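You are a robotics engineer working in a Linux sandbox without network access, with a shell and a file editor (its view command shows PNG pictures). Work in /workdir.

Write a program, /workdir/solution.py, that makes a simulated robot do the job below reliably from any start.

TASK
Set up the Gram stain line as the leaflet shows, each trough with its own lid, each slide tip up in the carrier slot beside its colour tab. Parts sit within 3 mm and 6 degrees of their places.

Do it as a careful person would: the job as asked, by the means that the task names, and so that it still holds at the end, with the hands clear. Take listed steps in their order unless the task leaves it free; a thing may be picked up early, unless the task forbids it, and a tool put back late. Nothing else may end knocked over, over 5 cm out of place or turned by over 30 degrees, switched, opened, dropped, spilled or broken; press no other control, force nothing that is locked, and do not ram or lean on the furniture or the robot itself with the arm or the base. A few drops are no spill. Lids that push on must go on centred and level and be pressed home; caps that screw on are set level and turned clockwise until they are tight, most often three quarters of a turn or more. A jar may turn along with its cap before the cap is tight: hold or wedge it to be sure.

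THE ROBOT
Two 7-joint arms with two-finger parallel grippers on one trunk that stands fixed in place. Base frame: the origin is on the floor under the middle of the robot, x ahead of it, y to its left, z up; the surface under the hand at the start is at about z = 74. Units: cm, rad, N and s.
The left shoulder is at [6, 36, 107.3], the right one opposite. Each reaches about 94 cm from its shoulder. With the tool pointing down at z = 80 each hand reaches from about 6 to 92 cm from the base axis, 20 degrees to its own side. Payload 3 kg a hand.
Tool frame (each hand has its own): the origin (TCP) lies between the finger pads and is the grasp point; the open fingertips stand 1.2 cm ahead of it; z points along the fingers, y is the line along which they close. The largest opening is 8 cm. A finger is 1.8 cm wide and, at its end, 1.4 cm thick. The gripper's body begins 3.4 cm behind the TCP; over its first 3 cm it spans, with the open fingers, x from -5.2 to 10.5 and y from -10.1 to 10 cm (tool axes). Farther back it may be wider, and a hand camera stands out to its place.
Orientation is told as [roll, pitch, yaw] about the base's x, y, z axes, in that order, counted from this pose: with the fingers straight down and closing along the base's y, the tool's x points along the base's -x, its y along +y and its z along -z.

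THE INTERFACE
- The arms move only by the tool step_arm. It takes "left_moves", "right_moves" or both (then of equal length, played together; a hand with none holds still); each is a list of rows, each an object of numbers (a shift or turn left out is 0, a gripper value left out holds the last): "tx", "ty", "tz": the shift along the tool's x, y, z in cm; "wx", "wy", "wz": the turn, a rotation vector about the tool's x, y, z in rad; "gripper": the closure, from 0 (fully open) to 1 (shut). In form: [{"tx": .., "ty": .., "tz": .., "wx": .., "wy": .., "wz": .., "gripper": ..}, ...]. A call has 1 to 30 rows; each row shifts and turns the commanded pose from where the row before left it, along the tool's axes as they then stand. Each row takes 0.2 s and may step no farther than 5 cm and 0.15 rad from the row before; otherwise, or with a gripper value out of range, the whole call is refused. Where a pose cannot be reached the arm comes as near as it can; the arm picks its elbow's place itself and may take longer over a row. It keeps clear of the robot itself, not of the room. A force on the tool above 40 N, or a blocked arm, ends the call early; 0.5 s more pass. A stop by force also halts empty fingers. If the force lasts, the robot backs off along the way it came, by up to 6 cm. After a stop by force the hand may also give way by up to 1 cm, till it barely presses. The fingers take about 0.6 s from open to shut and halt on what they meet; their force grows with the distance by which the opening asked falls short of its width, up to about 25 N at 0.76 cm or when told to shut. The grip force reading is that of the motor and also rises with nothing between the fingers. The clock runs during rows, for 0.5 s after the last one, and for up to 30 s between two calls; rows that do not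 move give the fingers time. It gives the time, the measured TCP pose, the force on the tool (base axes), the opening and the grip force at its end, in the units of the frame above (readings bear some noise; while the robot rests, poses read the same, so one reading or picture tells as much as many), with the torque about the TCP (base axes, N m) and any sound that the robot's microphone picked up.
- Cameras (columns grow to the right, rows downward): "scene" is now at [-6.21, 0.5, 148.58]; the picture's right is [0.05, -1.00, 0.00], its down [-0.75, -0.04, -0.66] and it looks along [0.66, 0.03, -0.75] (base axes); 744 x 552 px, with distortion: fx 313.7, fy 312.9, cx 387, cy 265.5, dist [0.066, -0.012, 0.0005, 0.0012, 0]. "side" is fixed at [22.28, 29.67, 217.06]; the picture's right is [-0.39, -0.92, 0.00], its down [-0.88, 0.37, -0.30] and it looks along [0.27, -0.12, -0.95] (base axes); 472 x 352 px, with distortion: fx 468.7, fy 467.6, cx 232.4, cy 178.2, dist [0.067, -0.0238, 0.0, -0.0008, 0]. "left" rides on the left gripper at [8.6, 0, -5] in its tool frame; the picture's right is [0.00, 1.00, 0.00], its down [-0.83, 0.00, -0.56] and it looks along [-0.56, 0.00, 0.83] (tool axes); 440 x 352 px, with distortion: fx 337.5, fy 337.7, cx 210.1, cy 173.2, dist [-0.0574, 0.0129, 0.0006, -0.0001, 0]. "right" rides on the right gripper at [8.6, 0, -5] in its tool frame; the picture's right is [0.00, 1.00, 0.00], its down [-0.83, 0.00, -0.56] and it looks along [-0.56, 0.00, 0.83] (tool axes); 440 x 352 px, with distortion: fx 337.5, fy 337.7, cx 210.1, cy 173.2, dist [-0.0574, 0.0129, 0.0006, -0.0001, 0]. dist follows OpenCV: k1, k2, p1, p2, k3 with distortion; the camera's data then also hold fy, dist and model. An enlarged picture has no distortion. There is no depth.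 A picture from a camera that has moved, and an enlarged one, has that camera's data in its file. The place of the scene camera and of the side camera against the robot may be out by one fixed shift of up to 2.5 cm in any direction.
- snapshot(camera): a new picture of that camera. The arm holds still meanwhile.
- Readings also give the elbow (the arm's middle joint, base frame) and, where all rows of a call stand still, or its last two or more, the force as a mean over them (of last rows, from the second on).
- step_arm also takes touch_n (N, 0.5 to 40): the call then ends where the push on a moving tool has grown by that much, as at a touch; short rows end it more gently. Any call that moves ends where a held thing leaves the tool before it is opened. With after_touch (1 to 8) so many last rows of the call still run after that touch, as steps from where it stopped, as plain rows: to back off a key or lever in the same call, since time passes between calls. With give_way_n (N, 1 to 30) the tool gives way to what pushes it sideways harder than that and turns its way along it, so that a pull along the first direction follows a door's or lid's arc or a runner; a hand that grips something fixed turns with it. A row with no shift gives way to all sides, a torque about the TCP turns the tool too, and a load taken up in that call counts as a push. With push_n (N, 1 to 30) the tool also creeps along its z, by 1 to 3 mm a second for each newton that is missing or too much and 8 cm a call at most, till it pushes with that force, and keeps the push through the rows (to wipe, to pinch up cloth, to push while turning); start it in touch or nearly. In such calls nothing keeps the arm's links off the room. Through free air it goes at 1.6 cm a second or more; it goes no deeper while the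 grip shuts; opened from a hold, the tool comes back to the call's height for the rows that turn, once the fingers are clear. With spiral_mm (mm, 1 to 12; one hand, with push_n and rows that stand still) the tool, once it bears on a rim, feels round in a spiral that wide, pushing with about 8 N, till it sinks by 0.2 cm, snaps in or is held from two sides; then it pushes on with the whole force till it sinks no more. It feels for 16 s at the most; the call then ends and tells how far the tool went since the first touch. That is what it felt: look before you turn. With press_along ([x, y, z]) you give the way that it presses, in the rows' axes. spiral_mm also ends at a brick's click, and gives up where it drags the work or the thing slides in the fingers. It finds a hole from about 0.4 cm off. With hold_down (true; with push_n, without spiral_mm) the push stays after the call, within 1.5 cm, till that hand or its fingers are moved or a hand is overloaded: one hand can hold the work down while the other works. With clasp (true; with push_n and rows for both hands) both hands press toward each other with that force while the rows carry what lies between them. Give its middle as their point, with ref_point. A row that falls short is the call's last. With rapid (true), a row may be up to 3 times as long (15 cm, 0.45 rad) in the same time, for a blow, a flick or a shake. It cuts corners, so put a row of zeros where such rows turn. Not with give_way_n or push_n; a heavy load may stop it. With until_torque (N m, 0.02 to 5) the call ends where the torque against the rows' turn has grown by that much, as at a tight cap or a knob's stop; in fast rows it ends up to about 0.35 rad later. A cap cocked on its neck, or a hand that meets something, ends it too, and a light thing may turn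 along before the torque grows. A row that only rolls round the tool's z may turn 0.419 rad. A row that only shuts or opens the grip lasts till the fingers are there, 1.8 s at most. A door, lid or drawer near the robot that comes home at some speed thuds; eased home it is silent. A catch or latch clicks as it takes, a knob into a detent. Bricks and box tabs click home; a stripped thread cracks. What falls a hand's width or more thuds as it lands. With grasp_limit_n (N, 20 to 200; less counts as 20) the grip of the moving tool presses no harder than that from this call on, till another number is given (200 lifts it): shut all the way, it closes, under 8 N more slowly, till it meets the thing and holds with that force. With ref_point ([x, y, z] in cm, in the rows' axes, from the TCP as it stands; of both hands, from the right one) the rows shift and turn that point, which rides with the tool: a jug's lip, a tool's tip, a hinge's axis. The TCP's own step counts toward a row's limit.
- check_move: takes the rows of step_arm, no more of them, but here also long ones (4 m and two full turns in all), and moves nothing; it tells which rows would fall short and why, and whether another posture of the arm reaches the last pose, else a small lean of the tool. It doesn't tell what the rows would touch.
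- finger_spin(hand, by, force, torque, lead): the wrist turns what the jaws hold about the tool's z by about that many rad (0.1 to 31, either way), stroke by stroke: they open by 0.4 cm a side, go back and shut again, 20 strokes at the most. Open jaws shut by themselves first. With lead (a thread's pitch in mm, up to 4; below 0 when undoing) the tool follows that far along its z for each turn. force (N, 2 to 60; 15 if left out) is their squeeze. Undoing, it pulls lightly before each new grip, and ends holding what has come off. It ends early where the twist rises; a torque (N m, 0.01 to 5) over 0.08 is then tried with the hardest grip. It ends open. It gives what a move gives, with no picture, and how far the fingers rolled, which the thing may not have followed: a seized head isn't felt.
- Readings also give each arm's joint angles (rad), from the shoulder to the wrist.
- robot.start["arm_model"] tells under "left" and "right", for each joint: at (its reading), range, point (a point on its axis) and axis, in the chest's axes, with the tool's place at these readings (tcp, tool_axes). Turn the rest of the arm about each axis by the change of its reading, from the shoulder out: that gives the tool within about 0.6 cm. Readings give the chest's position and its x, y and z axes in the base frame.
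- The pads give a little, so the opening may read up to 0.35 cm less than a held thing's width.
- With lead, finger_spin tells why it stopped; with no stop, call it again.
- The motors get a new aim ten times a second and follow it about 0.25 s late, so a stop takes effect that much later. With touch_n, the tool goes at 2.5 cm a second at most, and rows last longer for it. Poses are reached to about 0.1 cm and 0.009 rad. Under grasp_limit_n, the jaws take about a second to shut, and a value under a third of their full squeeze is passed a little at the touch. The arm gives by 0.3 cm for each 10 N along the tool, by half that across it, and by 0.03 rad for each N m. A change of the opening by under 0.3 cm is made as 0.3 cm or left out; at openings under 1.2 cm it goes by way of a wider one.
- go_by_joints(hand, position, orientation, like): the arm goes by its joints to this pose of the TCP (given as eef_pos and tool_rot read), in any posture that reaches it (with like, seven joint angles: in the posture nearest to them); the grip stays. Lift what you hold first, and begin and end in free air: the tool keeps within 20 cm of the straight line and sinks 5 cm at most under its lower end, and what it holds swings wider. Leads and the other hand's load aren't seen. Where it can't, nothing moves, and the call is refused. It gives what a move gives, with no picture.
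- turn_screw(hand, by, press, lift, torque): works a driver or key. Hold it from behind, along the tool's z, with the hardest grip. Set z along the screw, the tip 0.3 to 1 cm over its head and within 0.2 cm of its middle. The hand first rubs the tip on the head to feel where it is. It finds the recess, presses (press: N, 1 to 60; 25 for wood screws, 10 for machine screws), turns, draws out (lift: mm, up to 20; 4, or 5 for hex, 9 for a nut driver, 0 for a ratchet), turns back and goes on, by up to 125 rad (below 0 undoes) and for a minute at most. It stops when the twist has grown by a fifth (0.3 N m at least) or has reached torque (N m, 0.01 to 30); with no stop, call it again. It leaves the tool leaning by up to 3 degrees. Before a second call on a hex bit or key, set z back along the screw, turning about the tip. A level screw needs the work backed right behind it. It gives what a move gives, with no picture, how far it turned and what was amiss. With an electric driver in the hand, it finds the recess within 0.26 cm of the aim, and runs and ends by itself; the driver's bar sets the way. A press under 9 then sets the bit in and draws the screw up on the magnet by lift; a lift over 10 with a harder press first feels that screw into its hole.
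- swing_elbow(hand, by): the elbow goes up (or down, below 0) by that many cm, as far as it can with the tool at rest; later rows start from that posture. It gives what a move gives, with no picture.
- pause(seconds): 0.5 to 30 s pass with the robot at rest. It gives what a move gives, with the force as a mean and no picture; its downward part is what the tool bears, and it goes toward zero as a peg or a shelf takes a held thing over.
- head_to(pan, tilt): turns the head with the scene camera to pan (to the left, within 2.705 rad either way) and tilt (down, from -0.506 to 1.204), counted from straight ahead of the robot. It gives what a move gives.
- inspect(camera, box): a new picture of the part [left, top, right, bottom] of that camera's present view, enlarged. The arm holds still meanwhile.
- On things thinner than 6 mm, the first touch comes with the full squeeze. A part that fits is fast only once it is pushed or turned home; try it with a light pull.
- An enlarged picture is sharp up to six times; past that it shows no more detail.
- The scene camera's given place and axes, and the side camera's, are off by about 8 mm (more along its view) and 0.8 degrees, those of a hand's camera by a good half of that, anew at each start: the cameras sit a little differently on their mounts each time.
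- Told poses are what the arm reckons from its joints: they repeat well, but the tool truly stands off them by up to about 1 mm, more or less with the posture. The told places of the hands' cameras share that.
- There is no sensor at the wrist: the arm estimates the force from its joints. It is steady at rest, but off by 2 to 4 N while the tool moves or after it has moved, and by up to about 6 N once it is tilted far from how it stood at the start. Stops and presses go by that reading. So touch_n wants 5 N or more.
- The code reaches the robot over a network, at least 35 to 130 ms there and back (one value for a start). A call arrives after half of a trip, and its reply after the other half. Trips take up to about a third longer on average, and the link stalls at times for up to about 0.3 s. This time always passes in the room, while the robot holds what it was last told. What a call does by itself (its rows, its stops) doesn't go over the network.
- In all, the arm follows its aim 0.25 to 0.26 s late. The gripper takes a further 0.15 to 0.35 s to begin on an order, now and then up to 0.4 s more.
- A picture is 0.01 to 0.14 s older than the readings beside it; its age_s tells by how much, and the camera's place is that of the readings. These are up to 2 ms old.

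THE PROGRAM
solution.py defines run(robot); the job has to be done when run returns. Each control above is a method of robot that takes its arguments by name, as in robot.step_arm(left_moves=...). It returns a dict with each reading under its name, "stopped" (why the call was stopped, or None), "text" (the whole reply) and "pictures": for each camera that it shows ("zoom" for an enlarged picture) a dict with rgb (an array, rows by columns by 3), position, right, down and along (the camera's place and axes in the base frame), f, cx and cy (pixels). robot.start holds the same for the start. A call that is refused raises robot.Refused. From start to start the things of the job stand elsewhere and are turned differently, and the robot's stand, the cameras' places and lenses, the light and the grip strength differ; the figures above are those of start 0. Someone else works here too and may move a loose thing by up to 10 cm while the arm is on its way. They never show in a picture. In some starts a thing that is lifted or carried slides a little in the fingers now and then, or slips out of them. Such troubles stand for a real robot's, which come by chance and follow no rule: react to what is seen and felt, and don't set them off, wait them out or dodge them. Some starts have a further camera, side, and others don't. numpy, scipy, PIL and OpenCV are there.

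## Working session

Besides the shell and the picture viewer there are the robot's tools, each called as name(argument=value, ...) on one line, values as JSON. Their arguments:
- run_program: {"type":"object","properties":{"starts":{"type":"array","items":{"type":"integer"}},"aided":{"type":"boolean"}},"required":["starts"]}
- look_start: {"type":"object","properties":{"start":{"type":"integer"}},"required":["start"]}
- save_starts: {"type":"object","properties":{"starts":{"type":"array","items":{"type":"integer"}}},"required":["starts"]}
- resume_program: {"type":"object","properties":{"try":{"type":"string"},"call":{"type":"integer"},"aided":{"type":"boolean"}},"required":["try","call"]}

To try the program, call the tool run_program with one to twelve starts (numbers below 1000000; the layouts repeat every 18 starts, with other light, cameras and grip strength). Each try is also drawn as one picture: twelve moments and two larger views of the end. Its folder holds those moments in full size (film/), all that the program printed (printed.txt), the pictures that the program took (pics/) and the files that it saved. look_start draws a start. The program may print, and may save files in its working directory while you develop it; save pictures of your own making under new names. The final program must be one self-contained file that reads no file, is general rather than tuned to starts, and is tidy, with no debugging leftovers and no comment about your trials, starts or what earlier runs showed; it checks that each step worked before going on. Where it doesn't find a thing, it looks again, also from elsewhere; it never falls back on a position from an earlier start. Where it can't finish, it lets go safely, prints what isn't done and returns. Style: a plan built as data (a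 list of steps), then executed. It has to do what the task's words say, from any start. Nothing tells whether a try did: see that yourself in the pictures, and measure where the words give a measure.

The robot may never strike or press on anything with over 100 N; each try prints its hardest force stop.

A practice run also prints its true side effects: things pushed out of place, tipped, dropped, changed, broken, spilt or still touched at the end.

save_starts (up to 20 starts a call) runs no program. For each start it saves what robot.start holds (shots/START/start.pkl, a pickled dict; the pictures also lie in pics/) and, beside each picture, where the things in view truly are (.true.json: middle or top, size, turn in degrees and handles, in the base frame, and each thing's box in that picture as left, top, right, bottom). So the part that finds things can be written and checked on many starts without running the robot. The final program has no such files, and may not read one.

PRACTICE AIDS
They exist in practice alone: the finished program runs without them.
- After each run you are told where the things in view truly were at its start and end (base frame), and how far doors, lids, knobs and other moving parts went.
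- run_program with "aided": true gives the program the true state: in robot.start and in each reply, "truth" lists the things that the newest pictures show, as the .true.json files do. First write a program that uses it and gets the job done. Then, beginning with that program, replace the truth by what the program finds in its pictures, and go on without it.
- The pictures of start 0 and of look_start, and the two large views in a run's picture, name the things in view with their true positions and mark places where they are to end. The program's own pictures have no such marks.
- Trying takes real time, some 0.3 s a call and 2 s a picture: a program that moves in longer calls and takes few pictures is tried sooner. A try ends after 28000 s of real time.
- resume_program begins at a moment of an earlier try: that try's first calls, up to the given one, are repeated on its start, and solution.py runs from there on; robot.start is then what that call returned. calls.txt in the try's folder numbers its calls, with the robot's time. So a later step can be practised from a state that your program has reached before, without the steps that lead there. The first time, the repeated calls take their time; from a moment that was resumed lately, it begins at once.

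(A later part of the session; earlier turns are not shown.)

View /workdir/runs/024_start72/film.png

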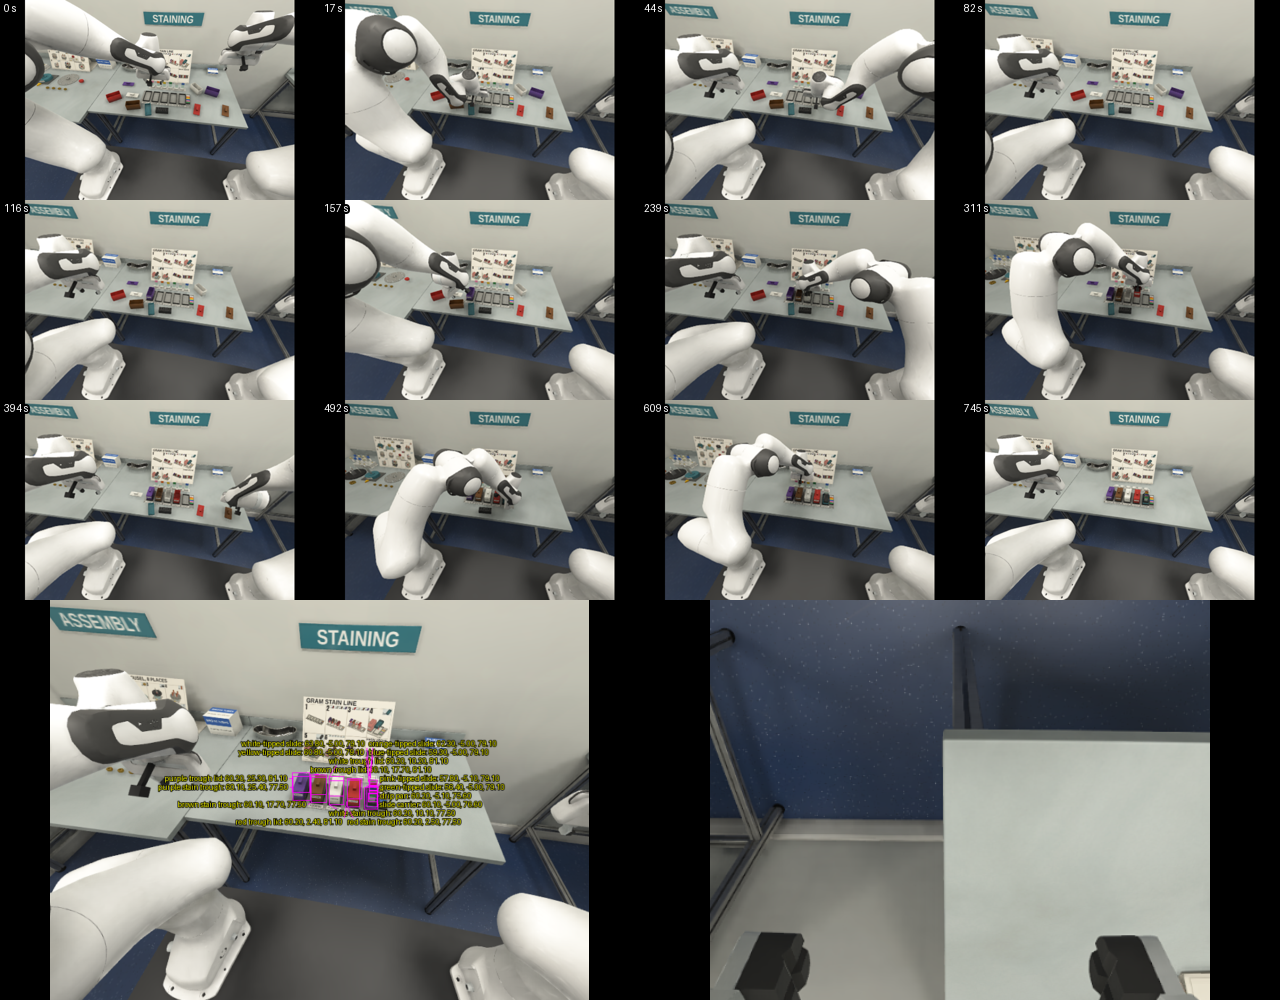

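run_program(starts=[74,75,76,77,78,79])

```text
start 74: the program ran to its end; ended at 635 s after 336 calls; force stops 0; side effects: none; picture: runs/025_start74/film.png
truly, at the start (base frame, cm): purple stain trough middle [76.1, -40.7, 77.0], turned -20.0 degrees; purple trough lid middle [69.9, 35.4, 75.3], turned 86.0 degrees; brown stain trough middle [53.2, 25.0, 77.0], turned -94.0 degrees; brown trough lid middle [58.2, -43.9, 75.3], turned -114.0 degrees; white stain trough middle [61.9, -31.2, 77.0], turned -106.0 degrees; white trough lid middle [68.9, 26.5, 75.3], turned -86.0 degrees; red stain trough middle [48.7, 39.8, 77.0], turned 132.0 degrees; red trough lid middle [47.5, -28.5, 75.3], turned 37.0 degrees; drip pan middle [46.1, 3.1, 75.1], turned 167.0 degrees; slide carrier middle [44.8, -13.2, 75.7], turned -1.0 degrees; green-tipped slide middle [72.5, -3.8, 78.6], turned -90.0 degrees; pink-tipped slide middle [72.5, 13.0, 78.6], turned -90.0 degrees; blue-tipped slide middle [72.5, -15.0, 78.6], turned -90.0 degrees; yellow-tipped slide middle [72.3, 1.8, 78.6], turned -90.0 degrees; orange-tipped slide middle [72.5, 7.4, 78.6], turned -90.0 degrees; white-tipped slide middle [72.3, -9.4, 78.6], turned -90.0 degrees
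truly, at the end (base frame, cm): purple stain trough middle [60.2, 15.4, 77.5], turned -90.0 degrees; purple trough lid middle [60.2, 15.3, 81.1], turned 90.0 degrees; brown stain trough middle [60.1, 7.6, 77.5], turned -90.0 degrees; brown trough lid middle [60.1, 7.7, 81.1], turned -90.0 degrees; white stain trough middle [60.2, 0.2, 77.5], turned -90.0 degrees; white trough lid middle [60.2, 0.1, 81.1], turned -90.0 degrees; red stain trough middle [60.2, -7.5, 77.5], turned 90.0 degrees; red trough lid middle [60.2, -7.5, 81.1], turned -90.0 degrees; drip pan middle [60.2, -15.1, 75.6], turned 90.0 degrees; slide carrier middle [60.2, -15.1, 76.6], turned -89.0 degrees; green-tipped slide middle [56.4, -15.2, 79.1], turned -90.0 degrees; pink-tipped slide middle [57.9, -15.1, 79.1], turned -88.0 degrees; blue-tipped slide middle [59.4, -15.0, 79.1], turned -89.0 degrees; yellow-tipped slide middle [60.9, -15.0, 79.1], turned -89.0 degrees; orange-tipped slide middle [62.5, -15.0, 79.1], turned -89.0 degrees; white-tipped slide middle [64.0, -15.0, 79.1], turned -89.0 degrees
black carrier: it slipped out of the right hand
The stain line is set up.

start 75: the program ran to its end; ended at 582 s after 323 calls; force stops 0; side effects: none; picture: runs/025_start75/film.png
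truly, at the start (base frame, cm): purple stain trough middle [67.3, -43.8, 77.0], turned -139.0 degrees; purple trough lid middle [73.4, 23.8, 75.3], turned 180.0 degrees; brown stain trough middle [43.8, 20.3, 77.0], turned -86.0 degrees; brown trough lid middle [51.6, -45.8, 75.3], turned -142.0 degrees; white stain trough middle [64.8, -31.1, 77.0], turned -88.0 degrees; white trough lid middle [61.6, 18.9, 75.3], turned -83.0 degrees; red stain trough middle [53.3, 31.4, 77.0], turned -34.0 degrees; red trough lid middle [50.8, -29.9, 75.3], turned -82.0 degrees; drip pan middle [39.6, 6.8, 75.1], turned -1.0 degrees; slide carrier middle [40.9, -18.1, 75.7], turned -33.0 degrees; green-tipped slide middle [67.6, -8.8, 78.6], turned -90.0 degrees; pink-tipped slide middle [67.5, 8.0, 78.6], turned -90.0 degrees; blue-tipped slide middle [67.6, -20.0, 78.6], turned -90.0 degrees; yellow-tipped slide middle [67.3, -3.2, 78.6], turned -90.0 degrees; orange-tipped slide middle [67.5, 2.4, 78.6], turned -90.0 degrees; white-tipped slide middle [67.3, -14.4, 78.6], turned -90.0 degrees
truly, at the end (base frame, cm): purple stain trough middle [55.2, 10.3, 77.5], turned -90.0 degrees; purple trough lid middle [55.1, 10.3, 81.1], turned -90.0 degrees; brown stain trough middle [55.1, 2.7, 77.5], turned -90.0 degrees; brown trough lid middle [55.2, 2.7, 81.1], turned -90.0 degrees; white stain trough middle [55.2, -4.9, 77.5], turned -90.0 degrees; white trough lid middle [55.2, -4.9, 81.1], turned -89.0 degrees; red stain trough middle [55.2, -12.5, 77.5], turned 90.0 degrees; red trough lid middle [55.3, -12.5, 81.1], turned -90.0 degrees; drip pan middle [55.2, -20.1, 75.6], turned -90.0 degrees; slide carrier middle [55.1, -20.1, 76.6], turned -90.0 degrees; green-tipped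 slide middle [51.4, -20.0, 79.1], turned -90.0 degrees; pink-tipped slide middle [52.8, -20.1, 79.1], turned -91.0 degrees; blue-tipped slide middle [54.3, -20.1, 79.1], turned -90.0 degrees; yellow-tipped slide middle [55.8, -20.1, 79.1], turned -90.0 degrees; orange-tipped slide middle [57.3, -20.1, 79.1], turned -90.0 degrees; white-tipped slide middle [58.9, -20.1, 79.1], turned -90.0 degrees
The stain line is set up.

start 76: the program ran to its end; ended at 659 s after 342 calls; force stops 0; side effects: none; picture: runs/025_start76/film.png
truly, at the start (base frame, cm): purple stain trough middle [69.7, -44.6, 77.0], turned -105.0 degrees; purple trough lid middle [60.8, 35.0, 75.3], turned 14.0 degrees; brown stain trough middle [48.2, 17.7, 77.0], turned -27.0 degrees; brown trough lid middle [52.2, -42.5, 75.3], turned -94.0 degrees; white stain trough middle [68.2, -33.0, 77.0], turned -91.0 degrees; white trough lid middle [69.5, 18.4, 75.3], turned -86.0 degrees; red stain trough middle [48.0, 31.2, 77.0], turned -179.0 degrees; red trough lid middle [52.0, -32.7, 75.3], turned -95.0 degrees; drip pan middle [46.1, 3.1, 75.1], turned 104.0 degrees; slide carrier middle [47.0, -22.4, 75.7], turned -5.0 degrees; green-tipped slide middle [72.6, -8.8, 78.6], turned -90.0 degrees; pink-tipped slide middle [72.5, 8.0, 78.6], turned -90.0 degrees; blue-tipped slide middle [72.6, -20.0, 78.6], turned -90.0 degrees; yellow-tipped slide middle [72.3, -3.2, 78.6], turned -90.0 degrees; orange-tipped slide middle [72.5, 2.4, 78.6], turned -90.0 degrees; white-tipped slide middle [72.3, -14.4, 78.6], turned -90.0 degrees
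truly, at the end (base frame, cm): purple stain trough middle [60.2, 10.3, 77.5], turned -90.0 degrees; purple trough lid middle [60.2, 10.2, 81.1], turned 90.0 degrees; brown stain trough middle [60.2, 2.8, 77.5], turned -90.0 degrees; brown trough lid middle [60.2, 2.8, 81.1], turned -90.0 degrees; white stain trough middle [60.2, -4.9, 77.5], turned -90.0 degrees; white trough lid middle [60.2, -4.8, 81.1], turned -90.0 degrees; red stain trough middle [60.2, -12.4, 77.5], turned -90.0 degrees; red trough lid middle [60.2, -12.5, 81.1], turned -90.0 degrees; drip pan middle [60.2, -20.0, 75.6], turned 90.0 degrees; slide carrier middle [60.1, -20.0, 76.6], turned -90.0 degrees; green-tipped slide middle [56.4, -20.0, 79.1], turned -90.0 degrees; pink-tipped slide middle [57.9, -20.0, 79.1], turned -89.0 degrees; blue-tipped slide middle [59.4, -20.1, 79.1], turned -90.0 degrees; yellow-tipped slide middle [60.9, -20.1, 79.1], turned -89.0 degrees; orange-tipped slide middle [62.3, -20.1, 79.1], turned -90.0 degrees; white-tipped slide middle [63.9, -20.0, 79.1], turned -90.0 degrees
red trough: the fingers did not close on it
The stain line is set up.

start 77: the program ran to its end; ended at 710 s after 308 calls; force stops 0; side effects: none; picture: runs/025_start77/film.png
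truly, at the start (base frame, cm): purple stain trough middle [75.6, -47.7, 77.0], turned -104.0 degrees; purple trough lid middle [81.9, 39.9, 75.3], turned -57.0 degrees; brown stain trough middle [54.2, 24.9, 77.0], turned 51.0 degrees; brown trough lid middle [57.5, -47.9, 75.3], turned -1.0 degrees; white stain trough middle [71.5, -36.1, 77.0], turned -77.0 degrees; white trough lid middle [72.5, 20.6, 75.3], turned -103.0 degrees; red stain trough middle [56.5, 42.3, 77.0], turned -35.0 degrees; red trough lid middle [51.2, -33.3, 75.3], turned -159.0 degrees; drip pan middle [50.9, 10.4, 75.1], turned 15.0 degrees; slide carrier middle [51.9, -7.6, 75.7], turned 1.0 degrees; green-tipped slide middle [77.6, -8.8, 78.6], turned -90.0 degrees; pink-tipped slide middle [77.5, 8.0, 78.6], turned -90.0 degrees; blue-tipped slide middle [77.6, -20.0, 78.6], turned -90.0 degrees; yellow-tipped slide middle [77.3, -3.2, 78.6], turned -90.0 degrees; orange-tipped slide middle [77.5, 2.4, 78.6], turned -90.0 degrees; white-tipped slide middle [77.3, -14.4, 78.6], turned -90.0 degrees
truly, at the end (base frame, cm): purple stain trough middle [65.1, 10.3, 77.5], turned -90.0 degrees; purple trough lid middle [65.1, 10.4, 81.1], turned -90.0 degrees; brown stain trough middle [65.3, 2.7, 77.5], turned 90.0 degrees; brown trough lid middle [65.3, 2.7, 81.1], turned -90.0 degrees; white stain trough middle [65.2, -4.9, 77.5], turned -90.0 degrees; white trough lid middle [65.1, -4.8, 81.1], turned -90.0 degrees; red stain trough middle [65.2, -12.5, 77.5], turned 90.0 degrees; red trough lid middle [65.2, -12.5, 81.1], turned 90.0 degrees; drip pan middle [65.2, -20.1, 75.6], turned 90.0 degrees; slide carrier middle [56.1, -0.4, 76.1], turned -180.0 degrees; green-tipped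 slide middle [77.6, -8.8, 78.6], turned -90.0 degrees; pink-tipped slide middle [77.5, 8.0, 78.6], turned -90.0 degrees; blue-tipped slide middle [77.6, -20.0, 78.6], turned -90.0 degrees; yellow-tipped slide middle [77.3, -3.2, 78.6], turned -90.0 degrees; orange-tipped slide middle [77.5, 2.4, 78.6], turned -90.0 degrees; white-tipped slide middle [77.3, -14.4, 78.6], turned -90.0 degrees
red trough: it slipped out of the left hand
black carrier: it slipped out of the right hand
black carrier: no hand can take it to its place
black carrier: no hand can take it to its place
black carrier: no hand can take it to its place
Not done: black carrier, white slide, orange slide, yellow slide, blue slide, pink slide, green slide

start 78: the program ran to its end; ended at 739 s after 381 calls; force stops 0; side effects: none; picture: runs/025_start78/film.png
truly, at the start (base frame, cm): purple stain trough middle [78.1, -32.7, 77.0], turned 65.0 degrees; purple trough lid middle [84.1, 47.6, 75.3], turned 116.0 degrees; brown stain trough middle [59.0, 34.4, 77.0], turned -82.0 degrees; brown trough lid middle [62.3, -28.6, 75.3], turned -87.0 degrees; white stain trough middle [76.9, -21.2, 77.0], turned -74.0 degrees; white trough lid middle [81.4, 34.5, 75.3], turned 33.0 degrees; red stain trough middle [60.5, 45.8, 77.0], turned -180.0 degrees; red trough lid middle [58.8, -19.0, 75.3], turned -118.0 degrees; drip pan middle [54.2, 14.7, 75.1], turned 0.0 degrees; slide carrier middle [55.7, -3.5, 75.7], turned 7.0 degrees; green-tipped slide middle [82.5, 6.2, 78.6], turned -90.0 degrees; pink-tipped slide middle [82.5, 23.0, 78.6], turned -90.0 degrees; blue-tipped slide middle [82.5, -5.0, 78.6], turned -90.0 degrees; yellow-tipped slide middle [82.2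, 11.8, 78.6], turned -90.0 degrees; orange-tipped slide middle [82.5, 17.4, 78.6], turned -90.0 degrees; white-tipped slide middle [82.3, 0.6, 78.6], turned -90.0 degrees
truly, at the end (base frame, cm): purple stain trough middle [70.1, 25.3, 77.5], turned 90.0 degrees; purple trough lid middle [70.1, 25.3, 81.1], turned 90.0 degrees; brown stain trough middle [70.1, 17.7, 77.5], turned -90.0 degrees; brown trough lid middle [70.1, 17.7, 81.1], turned -90.0 degrees; white stain trough middle [70.2, 10.2, 77.5], turned -90.0 degrees; white trough lid middle [70.3, 10.2, 81.1], turned 90.0 degrees; red stain trough middle [70.2, 2.5, 77.5], turned -90.0 degrees; red trough lid middle [70.2, 2.5, 81.1], turned -90.0 degrees; drip pan middle [70.2, -5.0, 75.6], turned -90.0 degrees; slide carrier middle [70.1, -5.1, 76.6], turned -90.0 degrees; green-tipped slide middle [66.5, -5.0, 79.1], turned -90.0 degrees; pink-tipped slide middle [67.9, -5.0, 79.1], turned -90.0 degrees; blue-tipped slide middle [69.5, -5.0, 79.1], turned -90.0 degrees; yellow-tipped slide middle [70.9, -5.1, 79.1], turned -90.0 degrees; orange-tipped slide middle [72.4, -5.0, 79.1], turned -91.0 degrees; white-tipped slide middle [73.9, -5.1, 79.1], turned -90.0 degrees
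red trough: it slipped out of the left hand
brown lid: it slipped out of the right hand
The stain line is set up.

start 79: the program ran to its end; ended at 562 s after 313 calls; force stops 0; side effects: none; picture: runs/025_start79/film.png
truly, at the start (base frame, cm): purple stain trough middle [65.0, -38.9, 77.0], turned 120.0 degrees; purple trough lid middle [51.6, 42.8, 75.3], turned -7.0 degrees; brown stain trough middle [47.2, 29.6, 77.0], turned -82.0 degrees; brown trough lid middle [42.0, -39.9, 75.3], turned 136.0 degrees; white stain trough middle [57.6, -23.7, 77.0], turned -96.0 degrees; white trough lid middle [60.5, 29.5, 75.3], turned 62.0 degrees; red stain trough middle [37.1, 43.2, 77.0], turned -88.0 degrees; red trough lid middle [38.4, -25.9, 75.3], turned 156.0 degrees; drip pan middle [37.0, 6.4, 75.1], turned 176.0 degrees; slide carrier middle [36.3, -12.6, 75.7], turned 70.0 degrees; green-tipped slide middle [62.5, 1.2, 78.6], turned -90.0 degrees; pink-tipped slide middle [62.5, 18.0, 78.6], turned -90.0 degrees; blue-tipped slide middle [62.6, -10.0, 78.6], turned -90.0 degrees; yellow-tipped slide middle [62.2, 6.8, 78.6], turned -90.0 degrees; orange-tipped slide middle [62.5, 12.4, 78.6], turned -90.0 degrees; white-tipped slide middle [62.3, -4.4, 78.6], turned -90.0 degrees
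truly, at the end (base frame, cm): purple stain trough middle [50.1, 20.3, 77.5], turned 90.0 degrees; purple trough lid middle [50.2, 20.3, 81.1], turned 90.0 degrees; brown stain trough middle [50.2, 12.7, 77.5], turned -90.0 degrees; brown trough lid middle [50.3, 12.8, 81.1], turned 90.0 degrees; white stain trough middle [50.3, 5.1, 77.5], turned -90.0 degrees; white trough lid middle [50.3, 5.1, 81.1], turned 90.0 degrees; red stain trough middle [50.3, -2.5, 77.5], turned -90.0 degrees; red trough lid middle [50.3, -2.5, 81.1], turned 90.0 degrees; drip pan middle [50.2, -10.0, 75.6], turned 90.0 degrees; slide carrier middle [50.1, -10.1, 76.6], turned 90.0 degrees; green-tipped slide middle [46.4, -10.1, 79.1], turned -89.0 degrees; pink-tipped slide middle [47.9, -10.1, 79.1], turned -90.0 degrees; blue-tipped slide middle [49.3, -10.0, 79.1], turned -90.0 degrees; yellow-tipped slide middle [50.9, -10.0, 79.1], turned -91.0 degrees; orange-tipped slide middle [52.3, -10.0, 79.1], turned -90.0 degrees; white-tipped slide middle [53.9, -10.0, 79.1], turned -90.0 degrees
The stain line is set up.
```

```bash
cd /workdir && md5sum solution.py && ls runs/025_start77 && cat runs/025_start77/printed.txt && tail -60 runs/025_start77/calls.txt && ls runs/025_start77/pics | tail -30 && wc -l src/*.py
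```

```text
c1cd533b90317e3dadda655e258e888c  solution.py
calls.txt
film
film.png
pics
printed.txt
solution.py
red trough: it slipped out of the left hand
black carrier: it slipped out of the right hand
black carrier: no hand can take it to its place
black carrier: no hand can take it to its place
black carrier: no hand can take it to its place
Not done: black carrier, white slide, orange slide, yellow slide, blue slide, pink slide, green slide
249 446.1 s swing_elbow
250 446.2 s inspect
251 446.9 s check_move
252 450.7 s step_arm
253 450.7 s snapshot
254 450.8 s check_move
255 454.2 s step_arm
256 454.3 s snapshot
257 454.3 s check_move
258 458.0 s step_arm
259 459.2 s swing_elbow
260 459.3 s snapshot
261 459.3 s check_move
262 462.7 s step_arm
263 464.1 s swing_elbow
264 464.2 s snapshot
265 500.7 s step_arm
266 501.7 s step_arm
267 501.7 s inspect
268 531.8 s inspect
269 532.7 s inspect
270 533.6 s check_move
271 537.5 s step_arm
272 539.2 s swing_elbow
273 539.3 s snapshot
274 539.4 s check_move
275 542.7 s step_arm
276 542.8 s snapshot
277 542.9 s check_move
278 546.5 s step_arm
279 546.5 s snapshot
280 546.6 s check_move
281 550.0 s step_arm
282 550.1 s snapshot
283 584.2 s step_arm
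284 585.1 s step_arm
285 585.2 s inspect
286 615.3 s inspect
287 616.4 s inspect
288 617.3 s check_move
289 621.3 s step_arm
290 622.6 s swing_elbow
291 622.7 s snapshot
292 622.8 s check_move
293 626.2 s step_arm
294 626.2 s snapshot
295 626.3 s check_move
296 630.0 s step_arm
297 630.0 s snapshot
298 630.1 s check_move
299 633.5 s step_arm
300 634.5 s swing_elbow
301 634.5 s snapshot
302 670.9 s step_arm
303 671.8 s step_arm
304 673.0 s swing_elbow
305 673.8 s step_arm
306 679.7 s go_by_joints
307 679.8 s inspect
308 709.8 s inspect
306_zoom.json
306_zoom.png
308_zoom.json
308_zoom.png
312_right.json
312_right.png
315_right.json
315_right.png
318_right.json
318_right.png
321_right.json
321_right.png
325_zoom.json
325_zoom.png
326_zoom.json
326_zoom.png
328_zoom.json
328_zoom.png
332_right.json
332_right.png
335_right.json
335_right.png
338_right.json
338_right.png
342_right.json
342_right.png
349_zoom.json
349_zoom.png
350_zoom.json
350_zoom.png
   88 src/a_head.py
  131 src/b_shapes.py
  379 src/c_vision.py
  214 src/d_hand.py
  148 src/e_parts.py
  269 src/f_scene.py
  388 src/g_job.py
 1617 total
```

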